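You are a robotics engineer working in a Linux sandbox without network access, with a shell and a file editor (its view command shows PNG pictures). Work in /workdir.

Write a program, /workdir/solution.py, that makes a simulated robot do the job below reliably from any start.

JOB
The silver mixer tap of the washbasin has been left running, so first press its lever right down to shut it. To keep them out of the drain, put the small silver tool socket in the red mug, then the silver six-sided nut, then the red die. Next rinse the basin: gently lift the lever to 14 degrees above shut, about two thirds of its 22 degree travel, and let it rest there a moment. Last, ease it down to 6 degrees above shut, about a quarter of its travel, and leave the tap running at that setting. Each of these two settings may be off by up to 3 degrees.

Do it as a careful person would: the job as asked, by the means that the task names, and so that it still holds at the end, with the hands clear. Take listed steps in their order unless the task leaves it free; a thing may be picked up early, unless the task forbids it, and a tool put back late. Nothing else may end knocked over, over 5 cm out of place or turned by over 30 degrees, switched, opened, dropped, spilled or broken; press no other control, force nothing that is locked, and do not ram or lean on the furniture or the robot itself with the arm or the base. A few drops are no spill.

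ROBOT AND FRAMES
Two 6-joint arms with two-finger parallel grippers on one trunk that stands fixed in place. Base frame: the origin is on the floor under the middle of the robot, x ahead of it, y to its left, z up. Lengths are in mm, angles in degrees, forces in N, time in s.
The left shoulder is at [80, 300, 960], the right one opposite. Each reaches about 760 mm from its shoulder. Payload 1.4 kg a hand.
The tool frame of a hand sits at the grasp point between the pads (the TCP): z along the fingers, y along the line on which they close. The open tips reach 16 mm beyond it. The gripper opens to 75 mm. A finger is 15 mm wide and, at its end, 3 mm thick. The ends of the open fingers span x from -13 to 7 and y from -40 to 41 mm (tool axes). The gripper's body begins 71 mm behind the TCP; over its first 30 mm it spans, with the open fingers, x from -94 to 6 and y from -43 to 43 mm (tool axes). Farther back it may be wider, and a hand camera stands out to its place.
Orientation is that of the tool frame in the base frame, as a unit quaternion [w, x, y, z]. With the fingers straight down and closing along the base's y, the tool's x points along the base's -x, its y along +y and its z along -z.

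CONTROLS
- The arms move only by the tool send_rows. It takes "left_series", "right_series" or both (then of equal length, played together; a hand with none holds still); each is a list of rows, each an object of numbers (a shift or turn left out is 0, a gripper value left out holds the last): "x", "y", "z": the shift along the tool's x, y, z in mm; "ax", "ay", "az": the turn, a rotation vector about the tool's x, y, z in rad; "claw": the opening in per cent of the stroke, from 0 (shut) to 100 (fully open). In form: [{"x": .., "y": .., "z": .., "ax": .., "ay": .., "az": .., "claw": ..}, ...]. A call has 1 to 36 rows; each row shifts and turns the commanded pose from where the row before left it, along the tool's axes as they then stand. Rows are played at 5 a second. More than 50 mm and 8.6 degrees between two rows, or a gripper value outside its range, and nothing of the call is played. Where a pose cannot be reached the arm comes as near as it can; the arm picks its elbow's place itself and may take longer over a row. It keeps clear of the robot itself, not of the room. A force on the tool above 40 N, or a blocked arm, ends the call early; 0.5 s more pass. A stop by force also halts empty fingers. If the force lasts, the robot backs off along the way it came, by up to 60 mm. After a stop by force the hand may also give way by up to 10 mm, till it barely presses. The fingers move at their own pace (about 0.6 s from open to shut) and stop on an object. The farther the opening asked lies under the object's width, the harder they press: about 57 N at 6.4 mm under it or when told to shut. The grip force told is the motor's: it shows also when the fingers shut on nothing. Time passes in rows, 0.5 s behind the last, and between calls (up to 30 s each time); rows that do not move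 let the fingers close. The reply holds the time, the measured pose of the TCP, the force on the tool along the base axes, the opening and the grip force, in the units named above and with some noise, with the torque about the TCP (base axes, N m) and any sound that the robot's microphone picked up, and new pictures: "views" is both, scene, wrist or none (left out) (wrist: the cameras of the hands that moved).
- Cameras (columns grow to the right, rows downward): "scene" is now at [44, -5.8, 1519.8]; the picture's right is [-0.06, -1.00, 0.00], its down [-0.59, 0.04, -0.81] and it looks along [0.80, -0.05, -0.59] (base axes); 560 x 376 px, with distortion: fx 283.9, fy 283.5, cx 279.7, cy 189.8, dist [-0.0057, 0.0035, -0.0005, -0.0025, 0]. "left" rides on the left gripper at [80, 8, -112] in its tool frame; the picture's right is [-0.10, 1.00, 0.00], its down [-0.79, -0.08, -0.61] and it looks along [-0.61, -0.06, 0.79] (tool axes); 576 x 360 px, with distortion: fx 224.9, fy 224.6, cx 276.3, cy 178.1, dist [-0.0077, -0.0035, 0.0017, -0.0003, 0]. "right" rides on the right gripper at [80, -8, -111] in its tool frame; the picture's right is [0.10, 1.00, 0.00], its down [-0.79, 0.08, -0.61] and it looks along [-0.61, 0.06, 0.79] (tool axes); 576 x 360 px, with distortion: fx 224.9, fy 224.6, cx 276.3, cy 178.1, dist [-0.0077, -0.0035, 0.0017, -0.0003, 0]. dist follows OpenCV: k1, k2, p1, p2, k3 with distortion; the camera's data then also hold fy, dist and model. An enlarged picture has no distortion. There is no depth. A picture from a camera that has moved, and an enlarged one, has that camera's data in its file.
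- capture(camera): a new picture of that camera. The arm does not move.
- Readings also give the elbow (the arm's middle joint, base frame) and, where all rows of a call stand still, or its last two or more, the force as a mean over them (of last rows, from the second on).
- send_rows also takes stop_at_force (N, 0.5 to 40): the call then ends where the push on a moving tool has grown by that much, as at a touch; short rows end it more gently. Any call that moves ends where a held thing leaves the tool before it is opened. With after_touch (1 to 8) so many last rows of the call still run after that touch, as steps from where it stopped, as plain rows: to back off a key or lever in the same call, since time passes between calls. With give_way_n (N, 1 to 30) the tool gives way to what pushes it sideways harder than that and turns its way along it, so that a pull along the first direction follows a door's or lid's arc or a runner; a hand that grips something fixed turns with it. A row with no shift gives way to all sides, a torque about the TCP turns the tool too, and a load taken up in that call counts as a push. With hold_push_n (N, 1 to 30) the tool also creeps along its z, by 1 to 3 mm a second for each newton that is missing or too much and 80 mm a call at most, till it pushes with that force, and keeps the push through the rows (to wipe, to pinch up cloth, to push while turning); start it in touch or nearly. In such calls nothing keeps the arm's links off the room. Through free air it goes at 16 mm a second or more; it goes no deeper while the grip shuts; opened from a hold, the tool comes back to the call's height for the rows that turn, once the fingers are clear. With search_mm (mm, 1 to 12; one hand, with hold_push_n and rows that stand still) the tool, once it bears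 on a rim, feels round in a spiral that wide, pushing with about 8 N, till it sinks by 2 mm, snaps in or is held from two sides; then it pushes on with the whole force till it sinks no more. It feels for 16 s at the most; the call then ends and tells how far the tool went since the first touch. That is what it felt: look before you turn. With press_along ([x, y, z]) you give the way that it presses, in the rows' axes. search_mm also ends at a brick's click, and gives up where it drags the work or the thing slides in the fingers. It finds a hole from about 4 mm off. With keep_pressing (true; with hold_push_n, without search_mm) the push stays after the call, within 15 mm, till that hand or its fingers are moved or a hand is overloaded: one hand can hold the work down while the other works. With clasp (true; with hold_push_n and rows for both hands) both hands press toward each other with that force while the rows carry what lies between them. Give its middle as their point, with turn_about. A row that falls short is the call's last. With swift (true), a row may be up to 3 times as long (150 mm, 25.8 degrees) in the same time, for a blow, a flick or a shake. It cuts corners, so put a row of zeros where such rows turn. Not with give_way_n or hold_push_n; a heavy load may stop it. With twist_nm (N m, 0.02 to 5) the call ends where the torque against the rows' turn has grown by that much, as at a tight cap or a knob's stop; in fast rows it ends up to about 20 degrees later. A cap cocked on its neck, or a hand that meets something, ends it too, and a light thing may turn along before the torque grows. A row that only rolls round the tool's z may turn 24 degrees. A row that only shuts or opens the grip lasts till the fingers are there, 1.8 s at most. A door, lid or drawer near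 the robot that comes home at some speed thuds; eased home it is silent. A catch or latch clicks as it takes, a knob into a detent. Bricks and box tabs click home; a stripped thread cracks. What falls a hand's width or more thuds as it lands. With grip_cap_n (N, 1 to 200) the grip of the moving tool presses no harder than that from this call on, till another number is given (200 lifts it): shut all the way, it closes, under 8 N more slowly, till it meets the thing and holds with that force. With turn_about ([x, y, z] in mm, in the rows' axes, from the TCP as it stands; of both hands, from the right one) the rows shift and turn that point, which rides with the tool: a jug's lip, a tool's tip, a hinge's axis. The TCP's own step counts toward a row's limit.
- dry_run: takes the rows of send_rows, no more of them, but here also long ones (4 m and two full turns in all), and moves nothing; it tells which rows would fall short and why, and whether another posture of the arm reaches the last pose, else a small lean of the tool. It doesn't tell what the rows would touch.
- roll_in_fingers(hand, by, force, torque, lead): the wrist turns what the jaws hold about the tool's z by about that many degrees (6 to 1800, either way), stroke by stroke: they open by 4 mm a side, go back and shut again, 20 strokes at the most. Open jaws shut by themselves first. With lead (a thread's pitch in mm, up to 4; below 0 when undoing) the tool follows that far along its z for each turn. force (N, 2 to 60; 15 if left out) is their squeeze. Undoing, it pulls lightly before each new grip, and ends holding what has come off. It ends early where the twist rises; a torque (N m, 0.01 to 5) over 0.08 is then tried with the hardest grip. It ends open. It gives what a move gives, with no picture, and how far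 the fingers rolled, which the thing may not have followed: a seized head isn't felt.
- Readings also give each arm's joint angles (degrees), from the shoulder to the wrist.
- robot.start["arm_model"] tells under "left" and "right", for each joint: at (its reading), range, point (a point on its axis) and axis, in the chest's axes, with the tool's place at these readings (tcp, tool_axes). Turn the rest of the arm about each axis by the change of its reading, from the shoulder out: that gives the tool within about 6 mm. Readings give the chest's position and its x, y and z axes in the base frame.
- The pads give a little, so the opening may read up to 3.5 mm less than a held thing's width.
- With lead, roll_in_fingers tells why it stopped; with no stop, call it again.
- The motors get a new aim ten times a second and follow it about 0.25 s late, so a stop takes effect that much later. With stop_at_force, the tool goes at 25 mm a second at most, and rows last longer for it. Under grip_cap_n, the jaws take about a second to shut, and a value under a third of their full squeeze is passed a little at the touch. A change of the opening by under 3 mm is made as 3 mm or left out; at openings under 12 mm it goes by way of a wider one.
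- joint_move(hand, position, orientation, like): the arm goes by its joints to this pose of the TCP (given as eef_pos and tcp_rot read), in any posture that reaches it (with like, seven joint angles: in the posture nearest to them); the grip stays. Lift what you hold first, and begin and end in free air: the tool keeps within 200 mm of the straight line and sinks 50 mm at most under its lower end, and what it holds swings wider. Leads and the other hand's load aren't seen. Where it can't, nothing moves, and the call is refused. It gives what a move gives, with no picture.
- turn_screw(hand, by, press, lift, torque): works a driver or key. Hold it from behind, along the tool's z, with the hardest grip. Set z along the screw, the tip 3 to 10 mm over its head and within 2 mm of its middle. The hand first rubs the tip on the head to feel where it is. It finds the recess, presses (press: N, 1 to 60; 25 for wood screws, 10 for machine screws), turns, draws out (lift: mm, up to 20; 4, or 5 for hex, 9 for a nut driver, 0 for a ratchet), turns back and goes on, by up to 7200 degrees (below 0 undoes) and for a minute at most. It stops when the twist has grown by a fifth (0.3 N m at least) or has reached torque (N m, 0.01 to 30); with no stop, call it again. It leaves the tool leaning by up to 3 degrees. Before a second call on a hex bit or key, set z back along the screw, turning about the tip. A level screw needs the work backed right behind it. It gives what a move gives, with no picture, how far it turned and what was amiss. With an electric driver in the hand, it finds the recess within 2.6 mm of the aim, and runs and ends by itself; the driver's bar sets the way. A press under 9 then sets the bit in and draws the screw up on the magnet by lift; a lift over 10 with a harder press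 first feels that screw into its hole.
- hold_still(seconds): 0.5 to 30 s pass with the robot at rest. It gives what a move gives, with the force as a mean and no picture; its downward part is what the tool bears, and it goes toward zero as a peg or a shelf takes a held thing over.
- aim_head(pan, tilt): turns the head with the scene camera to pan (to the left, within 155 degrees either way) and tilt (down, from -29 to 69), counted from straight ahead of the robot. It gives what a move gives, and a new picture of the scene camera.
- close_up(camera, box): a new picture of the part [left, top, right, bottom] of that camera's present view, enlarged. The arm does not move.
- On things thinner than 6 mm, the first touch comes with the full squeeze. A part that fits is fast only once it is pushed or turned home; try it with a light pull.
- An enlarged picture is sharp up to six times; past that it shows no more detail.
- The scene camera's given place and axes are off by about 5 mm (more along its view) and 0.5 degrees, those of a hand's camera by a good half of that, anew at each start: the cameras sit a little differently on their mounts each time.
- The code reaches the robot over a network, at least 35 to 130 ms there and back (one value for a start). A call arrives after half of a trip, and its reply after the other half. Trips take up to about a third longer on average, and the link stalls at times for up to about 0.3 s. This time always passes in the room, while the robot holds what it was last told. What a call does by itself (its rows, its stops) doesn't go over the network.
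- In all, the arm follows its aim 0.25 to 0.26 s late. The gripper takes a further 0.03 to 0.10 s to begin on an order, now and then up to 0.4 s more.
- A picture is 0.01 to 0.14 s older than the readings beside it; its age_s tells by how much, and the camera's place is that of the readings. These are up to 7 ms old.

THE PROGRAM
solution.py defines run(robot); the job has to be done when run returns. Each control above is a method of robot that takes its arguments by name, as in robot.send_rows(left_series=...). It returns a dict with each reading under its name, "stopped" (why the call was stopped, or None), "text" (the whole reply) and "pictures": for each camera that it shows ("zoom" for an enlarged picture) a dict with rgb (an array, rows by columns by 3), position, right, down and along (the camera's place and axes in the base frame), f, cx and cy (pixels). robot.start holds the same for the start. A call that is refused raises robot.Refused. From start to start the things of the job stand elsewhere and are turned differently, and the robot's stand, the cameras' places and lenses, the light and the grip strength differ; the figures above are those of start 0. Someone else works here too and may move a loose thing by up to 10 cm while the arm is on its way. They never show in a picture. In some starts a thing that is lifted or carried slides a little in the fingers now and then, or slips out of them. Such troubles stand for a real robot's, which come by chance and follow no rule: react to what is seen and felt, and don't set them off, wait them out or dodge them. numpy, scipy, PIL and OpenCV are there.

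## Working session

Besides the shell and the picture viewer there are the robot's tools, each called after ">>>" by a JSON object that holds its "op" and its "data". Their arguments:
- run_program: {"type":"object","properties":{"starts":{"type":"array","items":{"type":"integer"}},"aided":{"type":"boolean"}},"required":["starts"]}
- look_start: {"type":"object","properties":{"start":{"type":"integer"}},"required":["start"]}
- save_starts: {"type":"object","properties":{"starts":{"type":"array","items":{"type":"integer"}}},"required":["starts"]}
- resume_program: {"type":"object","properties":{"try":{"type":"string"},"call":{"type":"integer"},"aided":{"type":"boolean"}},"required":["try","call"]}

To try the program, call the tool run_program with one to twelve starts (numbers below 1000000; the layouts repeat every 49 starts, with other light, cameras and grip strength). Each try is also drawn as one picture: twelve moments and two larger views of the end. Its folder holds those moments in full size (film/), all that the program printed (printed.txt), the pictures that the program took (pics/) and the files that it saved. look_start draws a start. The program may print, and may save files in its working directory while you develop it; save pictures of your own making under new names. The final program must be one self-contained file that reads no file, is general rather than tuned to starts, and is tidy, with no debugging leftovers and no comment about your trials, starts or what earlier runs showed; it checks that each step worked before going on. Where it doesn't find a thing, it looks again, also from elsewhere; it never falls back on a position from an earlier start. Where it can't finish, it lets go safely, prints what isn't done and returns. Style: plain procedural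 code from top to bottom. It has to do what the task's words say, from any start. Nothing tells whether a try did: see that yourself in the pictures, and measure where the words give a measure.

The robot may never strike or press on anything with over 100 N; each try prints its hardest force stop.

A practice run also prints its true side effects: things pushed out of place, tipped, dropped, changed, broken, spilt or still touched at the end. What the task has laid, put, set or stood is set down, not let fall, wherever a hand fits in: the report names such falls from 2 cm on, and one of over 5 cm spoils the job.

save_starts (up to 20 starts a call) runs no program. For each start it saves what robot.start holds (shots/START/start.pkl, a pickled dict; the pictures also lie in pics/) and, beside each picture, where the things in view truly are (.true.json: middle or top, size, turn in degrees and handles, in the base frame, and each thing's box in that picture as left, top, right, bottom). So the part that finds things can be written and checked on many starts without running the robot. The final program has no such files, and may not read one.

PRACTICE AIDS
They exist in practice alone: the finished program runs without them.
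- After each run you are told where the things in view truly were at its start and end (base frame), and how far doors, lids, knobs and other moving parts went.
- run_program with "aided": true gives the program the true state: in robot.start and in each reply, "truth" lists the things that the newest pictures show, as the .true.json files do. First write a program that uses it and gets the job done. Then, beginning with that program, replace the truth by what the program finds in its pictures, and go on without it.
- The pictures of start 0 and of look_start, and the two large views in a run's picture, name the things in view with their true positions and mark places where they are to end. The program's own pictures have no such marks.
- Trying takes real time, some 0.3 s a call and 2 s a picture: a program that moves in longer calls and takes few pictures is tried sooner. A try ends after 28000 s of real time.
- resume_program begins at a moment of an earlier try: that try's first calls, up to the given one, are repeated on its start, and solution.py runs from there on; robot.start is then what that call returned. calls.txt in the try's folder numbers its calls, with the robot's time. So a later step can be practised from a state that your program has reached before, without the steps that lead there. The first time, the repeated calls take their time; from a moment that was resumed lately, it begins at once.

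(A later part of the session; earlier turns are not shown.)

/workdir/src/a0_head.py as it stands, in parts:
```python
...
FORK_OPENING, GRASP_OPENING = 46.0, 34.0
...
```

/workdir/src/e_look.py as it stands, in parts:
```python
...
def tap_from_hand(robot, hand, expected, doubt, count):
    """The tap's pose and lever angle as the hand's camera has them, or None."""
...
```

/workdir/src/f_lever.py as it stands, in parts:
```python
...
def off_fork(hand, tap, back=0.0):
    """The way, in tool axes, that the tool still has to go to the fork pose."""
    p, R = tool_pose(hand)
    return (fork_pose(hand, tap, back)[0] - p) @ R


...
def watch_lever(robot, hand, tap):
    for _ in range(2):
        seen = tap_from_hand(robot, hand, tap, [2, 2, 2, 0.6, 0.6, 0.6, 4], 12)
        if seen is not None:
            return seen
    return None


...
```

```bash
cd /workdir && cat src/e_look.py src/f_lever.py
```

```text
# ---------------------------------------------------------------- looking

def in_tool_frame(pic, hand):
    p, R = tool_pose(hand)
    return {**pic, "position": (pic["position"] - p) @ R, **{k: pic[k] @ R for k in ("right", "down", "along")}}


def turn_head(robot, pan, tilt):
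    now.update(robot.aim_head(pan=float(pan), tilt=float(tilt)))
    lens["scene"] = now["pictures"]["scene"]


def enlarged(robot, camera, point, zoom):
    """An enlarged picture about a point, given in the frame of lens[camera]."""
    size = np.array(lens[camera]["rgb"].shape[1::-1])
    box = np.ceil(size / zoom)
    corner = np.clip(np.round(project(lens[camera], point) - box / 2), 0, size - box)
    return dict(robot.close_up(camera=camera, box=[int(v) for v in (*corner, *(corner + box))])["pictures"]["zoom"])


def hand_view(robot, hand, point, zoom):
    """The hand's picture about a base-frame point, with the fingers marked as hiding it."""
    p, R = tool_pose(hand)
    pic = enlarged(robot, hand, (point - p) @ R + mount[hand], zoom)
    pic["position"] = pic["position"] - R @ mount[hand]
    hidden = np.zeros(pic["rgb"].shape[:2], np.uint8)
    for side in (-1, 1):
        for z in zip(FINGER[:, 0], FINGER[1:, 0]):
            corners = p + finger_corners(now[hand + "_gripper_width"], side, np.array(z)) @ R.T
            cv2.fillConvexPoly(hidden, cv2.convexHull(project(pic, corners).astype(np.int32)), 1)
    margin = 2 * int(pic["f"] * 0.012) + 5
    pic["hidden"] = cv2.dilate(hidden, cv2.getStructuringElement(cv2.MORPH_ELLIPSE, (margin, margin))) > 0
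    return pic


def check_mount(robot, hand):
    """See from the open fingertips how far the hand's camera sits from its stated place."""
    pic = in_tool_frame(enlarged(robot, hand, np.array([0.0, 0.0, 8.0]), 2.8), hand)
    pic["rgb"] = np.maximum(pic["rgb"], int(1.5 * np.percentile(pic["rgb"], 8)) + 12)
    expected = np.r_[np.zeros(6), now[hand + "_gripper_width"]]
    guesses = [expected + np.r_[pic["along"] * depth, np.zeros(4)] for depth in range(-12, 13, 4)]
    pose, score = locate(pic, fingertips_shape, guesses, 10, expected, [3, 3, 3, 0.01, 0.01, 0.01, 0.2])
    mount[hand] = pose[:3] if score > 0.55 else np.zeros(3)


def top_view(pic):
    """The picture redrawn as if the plane of the rim were seen from far above."""
    far, scale, size = 1e5, 4.0, 400
    middle = pic["position"] + 600 * unit(pic["along"] * [1, 1, 0])
    view = {"position": np.r_[middle[:2], RIM + far], "right": np.array([0.0, -1.0, 0.0]),
            "down": np.array([-1.0, 0.0, 0.0]), "along": -UP, "f": far / scale, "cx": size / 2, "cy": size / 2}
    v, u = np.indices((size, size))
    at = project(pic, view["position"] + far * ray(view, u[..., None], v[..., None])).astype(np.float32)
    view["rgb"] = cv2.remap(pic["rgb"], at[..., 0], at[..., 1], cv2.INTER_CUBIC, borderMode=cv2.BORDER_REPLICATE)
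    view["hidden"] = ~in_view(pic, at, 1)
    return view


def likely_taps(pic):
    """Where a tap may stand, by the outlines of basin and tap in a wide picture; best first."""
    view, ranked = top_view(pic), []
    guesses = [np.r_[view["position"][:2], RIM, 0, 0, heading(-pic["along"]) + a, 0] for a in range(-60, 61, 2)]
    basins = sorted((m for guess in guesses for m in matches(view, basin_shape, guess, 800)), key=lambda m: -m[0])
    for _, basin in basins[:16]:
        basin = fit(view, basin_shape, basin, basin, [999, 999, 1, 0.01, 0.01, 5, 1], spreads=(2, 1.5, 1))
        guess = basin + [0, 0, TAP_HEIGHT, 0, 0, 0, 15]
        score = locate(pic, tap_shape, [guess], 50, guess, [20, 20, 3, 0.1, 0.1, 1, 5])[1]
        ranked.append((score + agreement(view, basin_shape, basin), guess))
    taps = []
    for _, guess in sorted(ranked, key=lambda r: -r[0]):
        if all(np.linalg.norm(guess[:2] - other[:2]) > 60 for other in taps):
            taps.append(guess)
    return taps[:3]


def tap_from_head(robot, expected):
    """The tap's pose and lever angle in a close-up from the head, or None."""
    pic = enlarged(robot, "scene", expected[:3] + frame(expected) @ [30, 0, -45], 5)
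    guesses = [np.r_[expected[:6], angle] for angle in range(0, 23, 3)]
    pose, score = locate(pic, tap_shape, guesses, 70, expected, [40, 40, 3, 0.3, 0.3, 1.5, 8])
    return pose if score > 0.3 else None


def find_tap(robot):
    """Find the basin by its tap and turn the head to it."""
    for pan in (-15, -50, 20, -85, 55):
        turn_head(robot, pan, 43)
        for guess in likely_taps(lens["scene"]):
            room["tap"] = guess
            turn_head(robot, heading(guess[:3] + frame(guess) @ [220, -100, 0]), 43)
            park(robot, "right")
            park(robot, "left")
            pose = tap_from_head(robot, guess)
            if pose is not None:
                room["tap"] = pose
                return True
    return False


def on_basin(point):
    """A base-frame point's place from the foot of the tap: forward, to the right, up."""
    return (point - room["tap"][:3]) @ turn([0, 0, room["tap"][5]]) + TAP_HEIGHT * UP


def basin_point(forward, right, up=0.0):
    return room["tap"][:3] + turn([0, 0, room["tap"][5]]) @ [forward, right, up - TAP_HEIGHT]


def surface(points, margin=0.0):
    """The height of the basin under points, its walls moved out by margin; 0 beside it."""
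    forward, right, _ = on_basin(points).T
    outward = (np.abs(np.stack([forward - BOWL_MIDDLE, right], -1) / (BOWL_HALF - margin)) ** 5.5).sum(-1)
    height = RIM - BOWL_DEPTH * np.maximum(1 - outward ** (4 / 5.5), 0) ** 0.25
    within = (forward > BASIN_BACK) & (forward < BASIN_FRONT + margin) & (np.abs(right) < BASIN_SIDE + margin)
    return np.where(within, height, 0.0)


def resting_places(pic, point, height):
    """Where on the line of sight through point a thing may rest: on the rim, or in the bowl."""
    sight = point - pic["position"]
    levels = RIM + height - np.arange(0, BOWL_DEPTH + 2)
    along = pic["position"] + np.outer((levels - pic["position"][2]) / sight[2], sight)
    places = [along[0]] if surface(along[0], 15) == RIM else []
    landed = (surface(along) + height >= levels) & (levels < RIM + height - 0.7 * BOWL_DEPTH)
    if height < 30 and 0 < surface(along[0], -12) < RIM and landed.any():
        places.append(along[landed.argmax()])
    return places


def shape_of(name):
    return {"socket": socket_shape, "nut": nut_shape, "die": die_shape, "mug": mug_shape}[name]


def rest_of(name, pose):
    return min(RESTS[name], key=lambda rest: abs(rest[1] - pose[6]))


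def colour_fits(pic, name, pose):
    """Whether the picture is red there for a red thing, and not red for a silver one."""
    wall = 39 * unit((pic["position"] - pose[:3]) * [1, 1, 0]) - 25 * UP if name == "mug" else 0
    u, v = project(pic, pose[:3] + wall)
    size = int(8 * pic["f"] / np.linalg.norm(pose[:3] - pic["position"])) + 1
    patch = cv2.getRectSubPix(pic["rgb"], (size, size), (float(u), float(v))).astype(float)
    return (np.median((patch[..., 0] - patch[..., 1]) / (patch[..., 0] + patch[..., 1] + 10)) > 0.22) == (name in RED)


def slope_at(place):
    """The lean about x and y of the surface under a place."""
    if place[2] > RIM:
        return np.zeros(2)
    ahead, behind, left, right = surface(place + [[4, 0, 0], [-4, 0, 0], [0, 4, 0], [0, -4, 0]])
    return np.clip(np.degrees(np.arctan([(left - right) / 8, (behind - ahead) / 8])), -25, 25)


def past_mug(eye, point):
    """By how much the line of sight to a point passes the mug."""
    if "mug" not in room:
        return np.inf
    along = np.linspace(eye, point, 200) - room["mug"][:3]
    return np.maximum(np.hypot(along[:, 0], along[:, 1]) - 39, along[:, 2]).min()


def stands_out(pic, outline):
    """How much more the picture differs from its surround within an outline than beside it."""
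    middle, _, weight = drawn(pic, outline)
    outside = np.ones(pic["rgb"].shape[:2], np.uint8)
    cv2.fillConvexPoly(outside, cv2.convexHull(np.round(middle[weight > 0]).astype(np.int32)), 0)
    away = cv2.distanceTransform(outside, cv2.DIST_L2, 3) * np.linalg.norm(outline[0, 0] - pic["position"]) / pic["f"]
    within, beside = (np.log(pic["rgb"][part] + 25.0) for part in (away == 0, (away > 2) & (away < 7)))
    shares = [np.minimum(np.abs(part - np.percentile(beside, 60, 0)).max(1) / 0.25, 1).mean() for part in (within, beside)]
    return shares[0] - shares[1]


def likeness(pic, name, pose):
    """How surely the thing is at this pose; odd poses and places that were found empty score less."""
    outline = outline_in(pic, shape_of(name), pose)
    score = agreement(pic, shape_of(name), pose, name in RED)
    if score < FAINTLY or not colour_fits(pic, name, pose):
        return 0.0
    if name != "mug" and (not uncovered(pic, drawn(pic, outline)[0]).all() or past_mug(pic["position"], pose[:3]) < 3):
        return 0.0
    if name not in RED:
        score -= 0.4 * max(0.55 - stands_out(pic, outline), 0) + 0.08 * (name == "nut" and pose[6] > 45)
    missed = sum(np.linalg.norm(pose[:3] - place) < 15 for place in room["empty places"])
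    return score - 0.03 * (pose[2] < RIM) - 0.1 * missed


def sightings(pic, name, spot):
    """(score, pose) pairs for what looks like this thing in a picture of a spot."""
    shape, red, found = shape_of(name), name in RED, []
    for height, tipped, period, _ in RESTS[name]:
        guesses = [np.r_[spot + height * UP, 0, 0, yaw, tipped] for yaw in range(0, max(period, 1), 15)]
        likely = sorted((m for guess in guesses for m in matches(pic, shape, guess, 400, red, 6)), key=lambda m: -m[0])
        tried = []
        for _, pose in likely:
            if len(tried) == 5 or any(np.linalg.norm(pose[:3] - other) < 8 for other in tried):
                continue
            places = resting_places(pic, pose[:3], height)
            if places and colour_fits(pic, name, pose):
                tried.append(pose[:3])
                for place in places:
                    guess = np.r_[place, slope_at(place), pose[5:]]
                    fitted = fit(pic, shape, guess, guess, [30, 30, 1, 0.2, 0.2, 20, 0.01], red)
                    found.append((likeness(pic, name, fitted), fitted))
    return found


def note_best(name, seen, eye, taken):
    """Note in room the best sighting that is not part of a thing in taken; gives its score."""
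    room.pop(name, None)
    for score, pose in sorted(seen, key=lambda s: -s[0]):
        apart = [np.linalg.norm(np.cross(room[other][:3] - pose[:3], unit(pose[:3] - eye))) for other in taken]
        if score > FAINTLY and min(apart, default=np.inf) > 15:
            room[name] = pose
            return score
    return 0.0


def survey(robot, names):
    """Look over the basin from the head, front rim first, until these things are clearly seen; gives their scores."""
    spots = [(340, -290, 0), (350, -90, 0), (350, 130, 0), (200, -330, 0), (260, 330, 0)]
    spots += [(170, right, -BOWL_DEPTH) for right in (0, -220, 220)]
    for name in RESTS:
        room.pop(name, None)
    seen = {name: [] for name in names}
    for spot in spots:
        spot = basin_point(*spot)
        pic, scores = enlarged(robot, "scene", spot, 4.5), {}
        for name in names:
            seen[name] += sightings(pic, name, spot)
            taken = [other for other in scores if other != "mug" and scores[other] > CLEARLY]
            scores[name] = note_best(name, seen[name], pic["position"], taken)
        if min(scores.values()) > CLEARLY:
            break
    return scores


def search_by_hand(robot, name, score):
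    """Look down from the hands on the rim and on the near side of the bowl, which hides from the head."""
    spots = [(275, right, -BOWL_DEPTH) for right in (0, -190, 190)] + [(360, right, 0) for right in (-100, -280, 100)]
    for spot in spots[3:] if name == "mug" else spots:
        spot = basin_point(*spot)
        hand = min(aim, key=lambda hand: np.linalg.norm(from_shoulder(hand, spot)))
        R = tool_axes(heading(from_shoulder(hand, spot)), 40, 80)
        go(robot, hand, np.r_[spot[:2], CARRY_HEIGHT + 30], R, opening=75)
        pic = hand_view(robot, hand, spot, 2.2 if spot[2] < RIM else 1.5)
        park(robot, hand)
        for better, pose in sightings(pic, name, spot):
            if better > max(score, FAINTLY):
                score, room[name] = better, pose
        if score > CLEARLY:
            break
    return score


def thing_from_hand(robot, hand, name, expected, within):
    """A thing's pose as the hand's camera has it, near the expected one, or None."""
    p, R = tool_pose(hand)
    middle, size = (expected[:3] - 25 * UP, 70) if name == "mug" else (expected[:3], 20)
    distance = np.linalg.norm(p + R @ lens[hand]["position"] - middle)
    pic = hand_view(robot, hand, middle, np.clip(0.8 * distance / (within + size), 1.1, 3))
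    sight, period = unit(expected[:3] - pic["position"]), rest_of(name, expected)[2]
    guesses = [expected + np.r_[sight * depth * within, 0, 0, yaw, 0]
               for depth in (0, -0.3, 0.3, -0.6, 0.6) for yaw in ((0, -12, 12) if period else (0,))]
    doubt = [min(within / 2, 18)] * 3 + [2.5, 2.5, 10, 0.01]
    resting = np.r_[expected[:3], room[name][3:5], expected[5:]]
    pose, score = locate(pic, shape_of(name), guesses, within, resting, doubt, name in RED, keep=6)
    return pose if score > (FAINTLY if within > 30 else 0.33) and colour_fits(pic, name, pose) else None


def angle_by_gap(pic, tap):
    """The lever's angle from the width of the black gap under its cap, if that shows clearly."""
    R = frame(tap)
    around = np.radians(heading((pic["position"] - tap[:3]) @ R) + np.arange(-45, 46, 3))
    ring = np.c_[np.cos(around), np.sin(around), 0 * around]
    light = cv2.GaussianBlur((pic["rgb"].mean(2).astype(np.float32) / 100) ** 2.2, (0, 0), 0.7)

    def brightening(edge):
        at = project(pic, (edge[:, None] + np.arange(-1.5, 1.55, 0.1)[:, None] * UP) @ R.T + tap[:3])
        values = cv2.remap(light, at.astype(np.float32), None, cv2.INTER_CUBIC)
        return (values[:, 4:] - values[:, :-4]) * uncovered(pic, at[:, 15])[:, None]

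    below = np.maximum(-brightening(20.5 * ring - 7.7 * UP + TAP_AXIS), 0)
    angles = tap[6] + np.arange(-3, 3.05, 0.1)
    above = [np.maximum(brightening((22 * ring - 6.75 * UP + TAP_AXIS) @ turn([0, angle, 0])), 0) for angle in angles]
    contrast = np.sqrt(below * above).mean(1).max(1)
    return angles[contrast.argmax()] if tap[6] > 3 and contrast.max() > 0.14 else tap[6]


def tap_from_hand(robot, hand, expected, doubt, count):
    """The tap's pose and lever angle as the hand's camera has them, or None."""
    pic = hand_view(robot, hand, expected[:3] + frame(expected) @ [45, 0, -35], 1.8)
    loose = 1.5 * np.array(doubt)
    pose, score = locate(pic, tap_shape, scattered(expected, doubt, count), 3.5 * doubt[0] + 4, expected, loose, keep=6)
    for _ in range(4):
        # Reflections in the chrome can pass for a tap at another distance or angle.
        guesses = [pose + np.r_[(pose[:3] - pic["position"]) * share, 0, 0, 0, 0] for share in np.linspace(-0.12, 0.12, 7)]
        guesses.append(max((np.r_[pose[:6], angle] for angle in np.arange(0, 22.1, 0.5)),
                           key=lambda guess: agreement(pic, tap_shape, guess)))
        fits = [fit(pic, tap_shape, guess, guess, [8, 8, 8, 3, 3, 3, 2], spreads=(5, 4, 3, 3, 2, 2, 1.5, 1, 1))
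                for guess in guesses]
        scores = [agreement(pic, tap_shape, other) for other in fits]
        if max(scores) < score + 0.01:
            break
        pose, score = fits[np.argmax(scores)], max(scores)
    pose[6] = np.clip((pose[6] + angle_by_gap(pic, pose)) / 2, 0, 22)
    return fit(pic, tap_shape, pose, pose, np.r_[loose[:6], 0.01]) if score > 0.35 else None


# ---------------------------------------------------------------- the lever
# The open fingers form a fork round the lever's end, one above it and one below. The wrist
# alone then nods the fork up or down, since it moves more finely than the larger joints.

def fork_pose(hand, tap, back):
    """The tool's pose with the lever's end between the fingers, or back mm short of that."""
    skew = wrap(heading(from_shoulder(hand, tap)) - tap[5] - 180) * 0.6
    R = frame(tap) @ tool_axes(180 + skew, 85, 90)
    return tap[:3] + frame(tap) @ [74, 0, 28.5 + 1.3 * tap[6]] - R @ [-2, 0, 3 + back], R


def off_fork(hand, tap, back=0.0):
    """The way, in tool axes, that the tool still has to go to the fork pose."""
    p, R = tool_pose(hand)
    return (fork_pose(hand, tap, back)[0] - p) @ R


def reach_lever(robot, hand):
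    """Bring the fork round the lever by sight; gives the tap as the hand sees it, or None."""
    tap = room["tap"]
    for back in (130, 170, 100):
        go(robot, hand, *fork_pose(hand, tap, back), opening=FORK_OPENING)
        seen = tap_from_hand(robot, hand, tap, [15, 15, 15, 3, 3, 2.5, 1], 80)
        if seen is not None:
            break
    for back, tries in ((65, 1), (32, 3), (0, 2)):
        for _ in range(tries):
            if seen is None or not go(robot, hand, *fork_pose(hand, seen, back), pace=15 if back else 8):
                return None
            seen = tap_from_hand(robot, hand, seen, [4, 4, 4, 1.2, 1.2, 1.2, 1], 25)
            if seen is not None and np.all(np.abs(off_fork(hand, seen, back)) < [4, 9, 5]):
                break
    return seen if seen is not None and np.all(np.abs(off_fork(hand, seen)) < [8, 16, 9]) else None


def nod(robot, hand, rise_mm):
    joints = aim[hand].copy()
    joints[4] += rise_mm / chain(hand, joints)[2][2, 4]
    return drive(robot, hand, joints, 4.0)


def watch_lever(robot, hand, tap):
    for _ in range(2):
        seen = tap_from_hand(robot, hand, tap, [2, 2, 2, 0.6, 0.6, 0.6, 4], 12)
        if seen is not None:
            return seen
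    return None


def free_lever(robot, hand, tap):
    """Nod the fork back until the lever lies midway between the fingers."""
    for _ in range(5):
        gap = fork_pose(hand, tap, 0)[0][2] - tool_pose(hand)[0][2]
        if abs(gap) < 5:
            break
        nod(robot, hand, np.clip(gap, -20, 20))


def press_lever_shut(robot, hand, tap):
    """Press until the lever is down and goes no farther; gives the tap as seen then, or None."""
    idle = 0
    for _ in range(12):
        before = tap[6]
        nod(robot, hand, -14 if before > 4 else -9)
        tap = watch_lever(robot, hand, tap)
        if tap is None:
            return None
        idle = idle + 1 if tap[6] < 2.5 and before - tap[6] < 0.6 else 0
        if idle == 2:
            free_lever(robot, hand, tap)
            return watch_lever(robot, hand, tap)
    return None


def set_lever(robot, hand, tap, goal):
    """Ease the lever to an angle and let go of it; gives the tap as seen then, or None."""
    for _ in range(4):
        way, travel = np.sign(goal - tap[6]), 0.0
        while (goal - tap[6]) * way > 1.3 and travel < 130:
            step = np.clip(1.2 * (abs(goal - tap[6]) - 2.8), 1.3, 12)
            nod(robot, hand, way * step)
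            travel += step
            tap = watch_lever(robot, hand, tap)
            if tap is None:
                return None
        free_lever(robot, hand, tap)
        tap = watch_lever(robot, hand, tap)
        if tap is None or abs(tap[6] - goal) < 1.8:
            return tap
    return None


def leave_lever(robot, hand, tap):
    """Draw the open hand back and park it; gives the angle at which the lever is left, or None."""
    grip(robot, hand, 75)
    p, R = tool_pose(hand)
    go(robot, hand, p - 50 * unit(R[:, 2] * [1, 1, 0]), R, 20)
    if tap is not None:
        tap = tap_from_hand(robot, hand, tap, [4, 4, 4, 1.2, 1.2, 1.2, 2], 25)
    go(robot, hand, p - 130 * unit(R[:, 2] * [1, 1, 0]), R, 20)
    park(robot, hand)
    from_head = tap_from_head(robot, room["tap"])
    if from_head is not None:
        room["tap"] = from_head
    return next((pose[6] for pose in (tap, from_head) if pose is not None), None)


def shut_tap(robot, hand):
    """Press the lever right down; tells whether the head then sees it shut."""
    for _ in range(3):
        tap = reach_lever(robot, hand)
        if tap is not None:
            tap = press_lever_shut(robot, hand, tap)
        angle = leave_lever(robot, hand, tap)
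        if tap is not None and angle is not None and angle < 2.0:
            return True
    return False


def rinse(robot, hand):
    """Lift the lever, let it rest, ease it down; gives the steps that are left undone."""
    undone = list(RINSING)
    for _ in range(4):
        tap = reach_lever(robot, hand)
        if tap is not None and len(undone) == 2:
            tap = set_lever(robot, hand, tap, LEVER_HIGH)
            if tap is not None:
                now.update(robot.hold_still(seconds=3))
                undone.pop(0)
        if tap is not None:
            tap = set_lever(robot, hand, tap, LEVER_LOW)
        angle = leave_lever(robot, hand, tap)
        if len(undone) == 1 and angle is not None and abs(angle - LEVER_LOW) < 2.0:
            return []
    return undone
```

```bash
cd /workdir && cat src/g_things.py src/h_run.py; cat dev/build.sh dev/wrap.py
```

```text
# ---------------------------------------------------------------- the small things and the mug

def clearance(points, without):
    """How far points stay from the tap, the things not named in without, and the mug's wall."""
    posts = [(*basin_point(forward, 0)[:2], 30, top) for forward, top in ((0, 1020), (50, 1055), (100, 950))]
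    posts += [(*room[name][:2], 11, room[name][2] + rest_of(name, room[name])[0])
              for name in ("socket", "nut", "die") if name in room and name not in without]
    posts.append((*room["mug"][:2], 39, room["mug"][2]))
    gaps = []
    for x, y, radius, top in posts:
        out = np.hypot(points[:, 0] - x, points[:, 1] - y) - radius
        if radius == 39 and "mug" in without:
            out = np.abs(out + 1.5) - 1.5
        gaps.append(np.maximum(out, points[:, 2] - top).min())
    return min(gaps)


def grasp_point(name, pose, R):
    """Where the tool stands with its lowest corner on the surface and the thing between the pads."""
    height, up = rest_of(name, pose)[0], frame(pose)[:, 2] @ R
    corner = min(-5 * up[0], 6 * up[0]) - abs(up[1]) * GRASP_OPENING / 2 + 16 * up[2]
    x = 4 - 0.4 * height
    return pose[:3] - R @ [x, 0, (height + corner - x * up[0]) / up[2]]


def grasp_room(hand, name, p, R):
    """The least gap between the hand with its forearm and all that they must not touch."""
    points = hand_points(GRASP_OPENING)
    wrist, shoulder = p + R @ WRIST, -from_shoulder(hand, np.zeros(3))
    forearm = np.linspace(wrist, (wrist + shoulder) / 2, 12)[:, None] + [[0, 0, -42], [0, 36, -20], [0, -36, -20]]
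    body = np.concatenate([p + points[points[:, 2] < -40] @ R.T, forearm.reshape(-1, 3)])
    return min(clearance(np.concatenate([p + points @ R.T, body]), [name]), (body[:, 2] - surface(body, 4)).min() - 2)


def first_look(p, R):
    """Where the tool stands, at carrying height, to see a thing that it is to take at p."""
    return np.r_[(p - (CARRY_HEIGHT - p[2]) * R[:, 2])[:2], CARRY_HEIGHT]


def view_room(hand, name, p, R):
    """By how much the hand's camera looks past the mug at the thing, all the way down to it."""
    stands = [first_look(p, R)] + [p + above * UP for above in (65, 32, 0)]
    return min(past_mug(stand + R @ lens[hand]["position"], room[name][:3]) for stand in stands)


def plan_grasp(name, failed):
    """The hand and tool axes that take the thing most squarely and freely, unlike the failed ones."""
    pose, options = room[name], []
    height, _, period, across = rest_of(name, pose)
    for hand in [hand for hand in aim if plan_release(hand, 25) is not None]:
        radial, far = heading(from_shoulder(hand, pose)), np.linalg.norm(from_shoulder(hand, room["mug"])[:2])
        for swing, tilt, lean in product(range(-126, 127, 7), range(-35, 51, 5), (0, -9, 9, -18, 18, -27, 27)):
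            askew = abs(wrap(radial + swing + 90 - pose[5] - across, period)) if period else 0.0
            cost = (askew / 9) ** 2 + (swing / 30) ** 2 + ((tilt - 25) / 14) ** 2 + (lean / height) ** 2 * 3
            if askew < 32:
                options.append((cost + max(far - 560, 0) / 25, hand, radial + swing, tilt, lean))
    best, plan = np.inf, None
    for cost, hand, direction, tilt, lean in sorted(options):
        if cost > best:
            break
        R = turn(turn([0, 0, direction])[:, 0] * lean) @ tool_axes(direction, tilt)
        p = grasp_point(name, pose, R)
        spare = LONGEST_STRETCH - stretch(hand, p + 20 * UP, R)
        gap = grasp_room(hand, name, p, R) if spare > 0 else 0.0
        cost += max(14 - gap, 0) ** 2 / 8 + (max(25 - spare, 0) / 14) ** 2
        cost += min(max(18 - view_room(hand, name, p, R), 0), 20) ** 2 / 12
        cost += sum(6 * (other == hand and np.linalg.norm(turn_of(R.T @ axes)) < 12) for other, axes in failed)
        if gap > 0 and cost < best and solve_arm(hand, p + 20 * UP, R)[1] < 0.5:
            best, plan = cost, (hand, R)
    return plan


def plan_release(hand, opening):
    """The tool's place from the middle of the mug's mouth, and its axes, to get deepest in."""
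    mouth, points = room["mug"][:3], hand_points(opening)
    direction = heading(from_shoulder(hand, mouth))
    for tilt in range(20, 81, 5):
        R = tool_axes(direction, tilt)
        if solve_arm(hand, mouth + 10 * UP, R, 36)[1] < 0.5:
            for depth in range(36, -20, -2):
                offsets = [turn([0, 0, direction]) @ [ahead, 0, -depth] - R @ [0, 0, 16] for ahead in range(-6, 19, 3)]
                gaps = [clearance(mouth + offset + points @ R.T, ["mug"]) for offset in offsets]
                if max(gaps) > 8:
                    return offsets[np.argmax(gaps)], R
    return None


def holding(hand):
    return 5 < now[hand + "_gripper_width"] < 29


def hover_over(robot, hand, name, R):
    """Bring the open fingers just above the thing by sight; gives it as the hand sees it, or None."""
    go(robot, hand, first_look(grasp_point(name, room[name], R), R), R, opening=GRASP_OPENING)
    seen = thing_from_hand(robot, hand, name, room[name], 60)
    if seen is None or not go(robot, hand, np.r_[grasp_point(name, seen, R)[:2], CARRY_HEIGHT], R):
        return None
    for above, within, tries in ((65, 26, 1), (32, 14, 3)):
        for _ in range(tries):
            target = grasp_point(name, seen, R)
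            if not go_to_height(robot, hand, target[2] + above, 20, target, R):
                return None
            seen = thing_from_hand(robot, hand, name, seen, within)
            if seen is None:
                return None
            if np.linalg.norm((grasp_point(name, seen, R) - tool_pose(hand)[0])[:2]) < 5:
                break
    return seen


def pick_up(robot, hand, name, seen, R):
    """Come down until the thing lies between the pads and shut them; tells whether they hold it."""
    # A tall thing is taken with the tips in the air, a flat one with the tips on the surface.
    highest = 1.3 * (rest_of(name, seen)[0] - 6)
    nudge = min(highest - 3.5, 2) * UP
    for _ in range(5):
        target = grasp_point(name, seen, R) + nudge
        if not go(robot, hand, target, R, 8):
            return False
        seen = thing_from_hand(robot, hand, name, seen, 10)
        if seen is None:
            return False
        p, axes = tool_pose(hand)
        x, y, _ = (seen[:3] - p) @ axes
        off = grasp_point(name, seen, R) - p
        if not (-6.5 < x < 5.5 and abs(y) < 4.5 and np.linalg.norm(off[:2]) < 6.5):
            nudge += 0.6 * off * [1, 1, 0]
            go(robot, hand, p + 18 * UP, R, 10)
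        elif -off[2] > highest and p[2] < target[2] + 3.5:
            nudge -= 4 * UP
        else:
            grip(robot, hand, 0)
            if now[hand + "_gripper_width"] < 29:
                return holding(hand)
            grip(robot, hand, GRASP_OPENING)
            nudge += 4 * UP
            go(robot, hand, p + 18 * UP, R, 10)
    return False


def over_mouth(hand, mug):
    """Whether what the fingertips let go of now falls into the mug."""
    p, R = tool_pose(hand)
    return np.linalg.norm((p + 10 * R[:, 2] - mug[:3])[:2]) < 25


def reach_into_mug(robot, hand, opening):
    """Bring the held thing into the mug's mouth by sight; gives the mug as last seen, or None."""
    plan, mug = plan_release(hand, opening) if "mug" in room else None, None
    if plan is None:
        return None
    offset, R = plan
    expected = room["mug"]
    for above, within, pace in ((50, 55, 20), (30, 14, 20), (offset[2], 10, 10)):
        if not (go(robot, hand, expected[:3] + np.r_[offset[:2], above], R, pace) and holding(hand)):
            break
        mug = expected = thing_from_hand(robot, hand, "mug", expected, within)
        if mug is None:
            break
    return mug


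def put_in_mug(robot, hand):
    """Carry the held thing to the mug; tells whether it left the fingers there."""
    (taken_at, R), opening = tool_pose(hand), now[hand + "_gripper_width"] + 9
    for attempt in range(3):
        go_to_height(robot, hand, CARRY_HEIGHT, 15)
        if attempt and holding(hand):
            park(robot, hand)
            survey(robot, ["mug"])
        if not holding(hand):
            return False
        mug = reach_into_mug(robot, hand, opening)
        if mug is not None and over_mouth(hand, mug):
            grip(robot, hand, opening)
            return True
    go_to_height(robot, hand, CARRY_HEIGHT, 15)
    go(robot, hand, np.r_[taken_at[:2], CARRY_HEIGHT], R, 20)
    go_to_height(robot, hand, taken_at[2], 10, taken_at, R)
    return False


def stow(robot, name, others):
    """Get one thing into the mug and see that it lies nowhere else; others still lie about."""
    room["empty places"], failed, put_in = [], [], False
    for _ in range(8):
        scores = survey(robot, ["mug", name] + others)
        if put_in and scores[name] < CLEARLY:
            return True
        for thing in ("mug", name):
            if scores[thing] < CLEARLY:
                scores[thing] = search_by_hand(robot, thing, scores[thing])
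        if name not in room or "mug" not in room:
            return False
        plan = plan_grasp(name, failed)
        seen = None if plan is None else hover_over(robot, plan[0], name, plan[1])
        if seen is None and (put_in or scores[name] < CLEARLY):
            room["empty places"].append(room[name][:3])
        elif plan is None:
            return False
        if plan is not None:
            hand, R = plan
            if seen is not None and pick_up(robot, hand, name, seen, R):
                put_in = put_in_mug(robot, hand)
            else:
                failed.append(plan)
            if now[hand + "_grasp_force"] > 10:
                grip(robot, hand, GRASP_OPENING)
            go_to_height(robot, hand, CARRY_HEIGHT)
            park(robot, hand)
    return False


# ---------------------------------------------------------------- the job

def do_job(robot):
    """Works through the steps in order and gives those that are left undone."""
    things = ["socket", "nut", "die"]
    undone = ["shut the tap", *(f"put the {name} in the mug" for name in things), *RINSING]
    for hand in aim:
        go_to_height(robot, hand, RIM + 160)
        park(robot, hand)
    if not find_tap(robot):
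        return undone
    for hand in aim:
        check_mount(robot, hand)

    tap_hand = min(aim, key=lambda hand: np.linalg.norm(from_shoulder(hand, room["tap"])))
    if not shut_tap(robot, tap_hand):
        return undone
    undone.pop(0)

    # The water stays off while a thing is seen lying about; one that is lost holds nothing up.
    for i, name in enumerate(things):
        if stow(robot, name, things[i + 1:]):
            undone.remove(f"put the {name} in the mug")
        elif name in room:
            return undone
    return undone[:-len(RINSING)] + rinse(robot, tap_hand)


def run(robot):
    room.clear()
    now.update(robot.start)
    for hand in ("left", "right"):
        aim[hand] = np.array(now[hand + "_joint angles"])
        lens[hand] = in_tool_frame(now["pictures"][hand], hand)
    undone = do_job(robot)
    print("Not done: " + "; ".join(undone) if undone else "The job is done.")
#!/bin/sh
cd /workdir
if [ "$1" = final ]; then cat src/*.py > solution.py; else cat src/*.py dev/wrap.py $2 > solution.py; fi
python -m py_compile solution.py && wc -l solution.py


# ======================= development wrapper (not part of the final program)
import pickle, time as _time, traceback
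_real_run = run
import builtins
_OUT = []
def print(*a):
    _OUT.append(' '.join(map(str, a)))
_T = {}
_LOG = []
_IMS = []
np.set_printoptions(precision=1, suppress=True, linewidth=200)
class _Rec:
    def __init__(s, robot):
        s.r = robot; s.start = robot.start; s.Refused = robot.Refused; s.n = 0
        _LOG.append(('start', {}, robot.start)); _T.update({t['name']: t for t in robot.start.get('truth', [])})
    def __getattr__(s, n):
        def f(**k):
            o = getattr(s.r, n)(**k); _LOG.append((n, k, o)); _T.update({t['name']: t for t in o.get('truth', [])})
            if o.get('stopped') or 'reach' in o['text'] or 'heard' in o['text']:
                print(f'#{len(_LOG)-1} !!', o.get('stopped'), [l for l in o['text'].split('\n') if 'reach' in l or 'heard' in l])
            return o
        return f
def _traced(name, show):
    real = globals()[name]
    def f(*a, **k):
        t = _time.process_time(); out = real(*a, **k)
        try: msg = show(out, *a, **k)
        except Exception as e: msg = 'trace error ' + repr(e)
        if msg is not None: print(f'#{len(_LOG)-1} t{now.get("time_s",0):.0f} {name} {msg} [{_time.process_time()-t:.1f}s]')
        return out
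    globals()[name] = f
_last = {}
_locate = locate
def locate(pic, shape, *a, **k):
    out = _locate(pic, shape, *a, **k); _last.update(pic=pic, shape=shape, pose=out[0], score=out[1]); return out
def _snap(pose=None, label=''):
    pic, shape = _last['pic'], _last['shape']; pose = _last['pose'] if pose is None else pose
    im = pic['rgb'].copy(); o = outline_in(pic, shape, pose)
    for (a, b), w in zip(project(pic, o), drawn(pic, o)[2]):
        if w > 1e-6 and np.abs(a).max() < 3000: cv2.line(im, tuple(np.int32(a * 16)), tuple(np.int32(b * 16)), (0, 255, 0), 1, cv2.LINE_AA, 4)
    _last['score'] = agreement(pic, shape, pose, shape in (die_shape, mug_shape))
    cv2.putText(im, f'#{len(_LOG)-1} {label} {_last["score"]:.2f}', (4, 350), 0, .7, (255, 255, 0), 2)
    cv2.imwrite(f'dbg_{len(_LOG)-1:03d}.jpg', im[..., ::-1])
    return 's%.2f' % _last['score']
def _lever(): return _T.get('tap lever', {}).get('now')
def _true(name):
    t = _T.get({'die': 'dice'}.get(name, name)); return np.array(t['centre']) if t else np.full(3, np.nan)
_traced('check_mount', lambda o, r, h: f'{h} {mount[h]} {_snap()}')
_traced('tap_from_head', lambda o, r, e: f'{o} true {_T.get("tap lever",{}).get("pivot")} {_lever()} {_snap(o)}')
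_traced('tap_from_hand', lambda o, r, h, e, *a: f'{None if o is None else np.r_[o[:6]-room["tap"][:6],o[6]]} true {_lever()} off {None if o is None else off_fork(h,o)} F {now[h+"_ft_force"]} {_snap(o)}')
_traced('thing_from_hand', lambda o, r, h, n, e, w: f'{n} {None if o is None else np.r_[o[:3]-room[n][:3],o[3:]]} in tool {None if o is None else (o[:3]-tool_pose(h)[0])@tool_pose(h)[1]} w {now[h+"_gripper_width"]} {_snap(o, n)}')
_traced('search_by_hand', lambda o, r, n, s: f'{n} {o:.2f} {on_basin(room[n][:3]) if n in room else None} true {on_basin(_true(n))}')
_traced('survey', lambda o, r, names, *a: ' | '.join(f'{n} {o[n]:.2f} {on_basin(room[n][:3]).round().astype(int).tolist()}/{room[n][5]:.0f}/{room[n][6]:.0f} e{np.linalg.norm(room[n][:3]-_true(n)):.0f}' if n in room else f'{n} MISSING' for n in names))
_traced('sightings', lambda o, pic, n, spot: None if not o else f'{n} ' + ' '.join(f'{s:.2f}@{on_basin(p[:3]).round()}/{p[6]:.0f}' for s, p in sorted(o, key=lambda s: -s[0])[:3] if s > 0.3) if max(s[0] for s in o) > 0.3 else None)
_traced('angle_by_gap', lambda o, pic, tap: f'fit {tap[6]:.1f} gap {o:.1f} true {_lever()}')
_traced('go', lambda o, r, h, p, R, *a, **k: f'{h} {p} err {tool_pose(h)[0]-p} lean {np.linalg.norm(turn_of(tool_pose(h)[1]@R.T)):.0f} q4 {aim[h][3]:.0f} F {now[h+"_ft_force"]}')
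_traced('nod', lambda o, r, h, d: f'{d:.1f} z {tool_pose(h)[0][2]:.1f}')
_traced('grip', lambda o, r, h, w: f'{h} {w:.0f} -> {now[h+"_gripper_width"]} {now[h+"_grasp_force"]} N at {tool_pose(h)[0]}')
_traced('plan_grasp', lambda o, n, *a: None if o is None else f'{n} {o[0]} swing {wrap(heading(o[1][:,1])-90-heading(from_shoulder(o[0],room[n]))):.0f} tilt {np.degrees(np.arccos(-o[1][2,2])):.0f} lean {np.degrees(np.arcsin(o[1][2,1])):.0f} gap {grasp_room(o[0],n,grasp_point(n,room[n],o[1]),o[1]):.0f}')
_traced('hover_over', lambda o, *a: '==> False' if o is None else None)
for _n in ('pick_up', 'put_in_mug', 'stow', 'shut_tap', 'rinse'): _traced(_n, lambda o, *a, **k: f'==> {o}')
def run(robot):
    try: _real_run(_Rec(robot))
    except Exception: traceback.print_exc(); print(traceback.format_exc())
    finally:
        open('trace.txt', 'w').write('\n'.join(_OUT) + '\n'); builtins.print('\n'.join(l[:150] for l in _OUT if '!!' in l or '==> False' in l or 'Error' in l or 'done' in l))
        pickle.dump([(n, k, {a: ({c: {x: y for x, y in p.items() if isinstance(x, str)} for c, p in b.items()} if a == 'pictures' else b) for a, b in o.items()}) for n, k, o in _LOG], open('log.pkl', 'wb'))
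```

```bash
cd /workdir && python - <<'E'
p='src/f_lever.py'; s=open(p).read()
old='''def watch_lever(robot, hand, tap):
    for _ in range(2):
        seen = tap_from_hand(robot, hand, tap, [2, 2, 2, 0.6, 0.6, 0.6, 4], 12)
        if seen is not None:
            return seen
'''
new='''def watch_lever(robot, hand, tap):
    """The tap as the hand sees it now, or None; a reading with the lever outside the fork is false."""
    for _ in range(2):
        seen = tap_from_hand(robot, hand, tap, [2, 2, 2, 0.6, 0.6, 0.6, 4], 12)
        if seen is not None and abs(off_fork(hand, seen)[1] - 2) < FORK_OPENING / 2:
            return seen
'''
assert old in s
open(p,'w').write(s.replace(old,new))
E
dev/build.sh dev; cat dev/sum.py; cat dev/lv.py; df -h /workdir | tail -1
```

```text
1242 solution.py
import sys,re,glob,pickle,numpy as np
np.set_printoptions(precision=1,suppress=True,linewidth=200)
for r in sorted(glob.glob(f'/workdir/runs/{sys.argv[1]}*'),key=lambda s:(s.split('_')[0],int(s.split('start')[1]))):
    tr=open(r+'/trace.txt').read().split('\n'); L=pickle.load(open(r+'/log.pkl','rb'))
    g=np.array([[float(x) for x in m.groups()] for l in tr for m in [re.search(r'angle_by_gap fit (\S+) gap (\S+) true ([-\d.]+)',l)] if m])
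    msg=r.split('/')[-1]
    if len(g): e=(g[:,0]+g[:,1])/2-g[:,2]; msg+=f' angle err [{e.min():.1f},{e.max():.1f}]'
    T={}; lev=[]; moved=[]; hold=[]
    for i,(n,k,o) in enumerate(L):
        for t in o.get('truth',[]):
            if t['name'] in('mug','socket','nut','dice') and t['name'] in T:
                d=np.subtract(t['centre'],T[t['name']]['centre'])
                if t['name']=='mug' and np.abs(d).max()>0 or t['centre'][2]<868 and T[t['name']]['centre'][2]<868 and np.abs(d).max()>3: moved.append(f"#{i} {t['name']} {d}")
            T[t['name']]=t
        if n=='hold_still': hold.append(T.get('tap lever',{}).get('now'))
    s=[float(m[1]) for l in tr if 'tap_from_hand' in l for m in [re.search(r' s(\d\.\d+)',l)] if m]
    rel=[re.search(r'in tool (\[.*?\])',tr[i-1]) for i,l in enumerate(tr) if ' grip ' in l and 'thing_from_hand' in tr[i-1] and 'mug' not in tr[i-1]]
    print(msg,'hold',hold,'end',T.get('tap lever',{}).get('now'),'min tap score',min(s,default=0),'calls',len(L),tr[-2][:60]); print('   G/rel',' '.join(re.sub(r'\s+',' ',m[1]) for m in rel if m)); 
    if moved: print('   moved',moved)
import sys,re,glob,numpy as np
np.set_printoptions(precision=1,suppress=True,linewidth=220)
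for r in sorted(sum([glob.glob(f'/workdir/runs/{a}*') for a in sys.argv[1:]],[])):
    tr=open(r+'/trace.txt').read().split('\n')
    k=max([i for i,l in enumerate(tr) if 'stow ==> True' in l],default=None)
    if k is None or not any('rinse ==>' in l for l in tr): continue
    seq=[];nods=[];prev=0
    for l in tr[k:]:
        m=re.search(r' nod (\S+)',l)
        if m: nods.append(float(m[1]))
        m=re.search(r'tap_from_hand \[.* (\S+?) ?\] true (\S+)',l)
        if m and nods:
            a=float(m[2]) if m[2]!='None' else float(m[1])
            if abs(a-prev)>0.25: seq.append(f"{'R' if len(nods)>1 or abs(nods[0])>12.1 else ''}{sum(nods):+.0f}:{a:.1f}")
            prev=a; nods=[]
    print(r.split('/')[-1][1:].replace('start',''),' '.join(seq))
/dev/vda        252G  2.4G   79G   3% /
```

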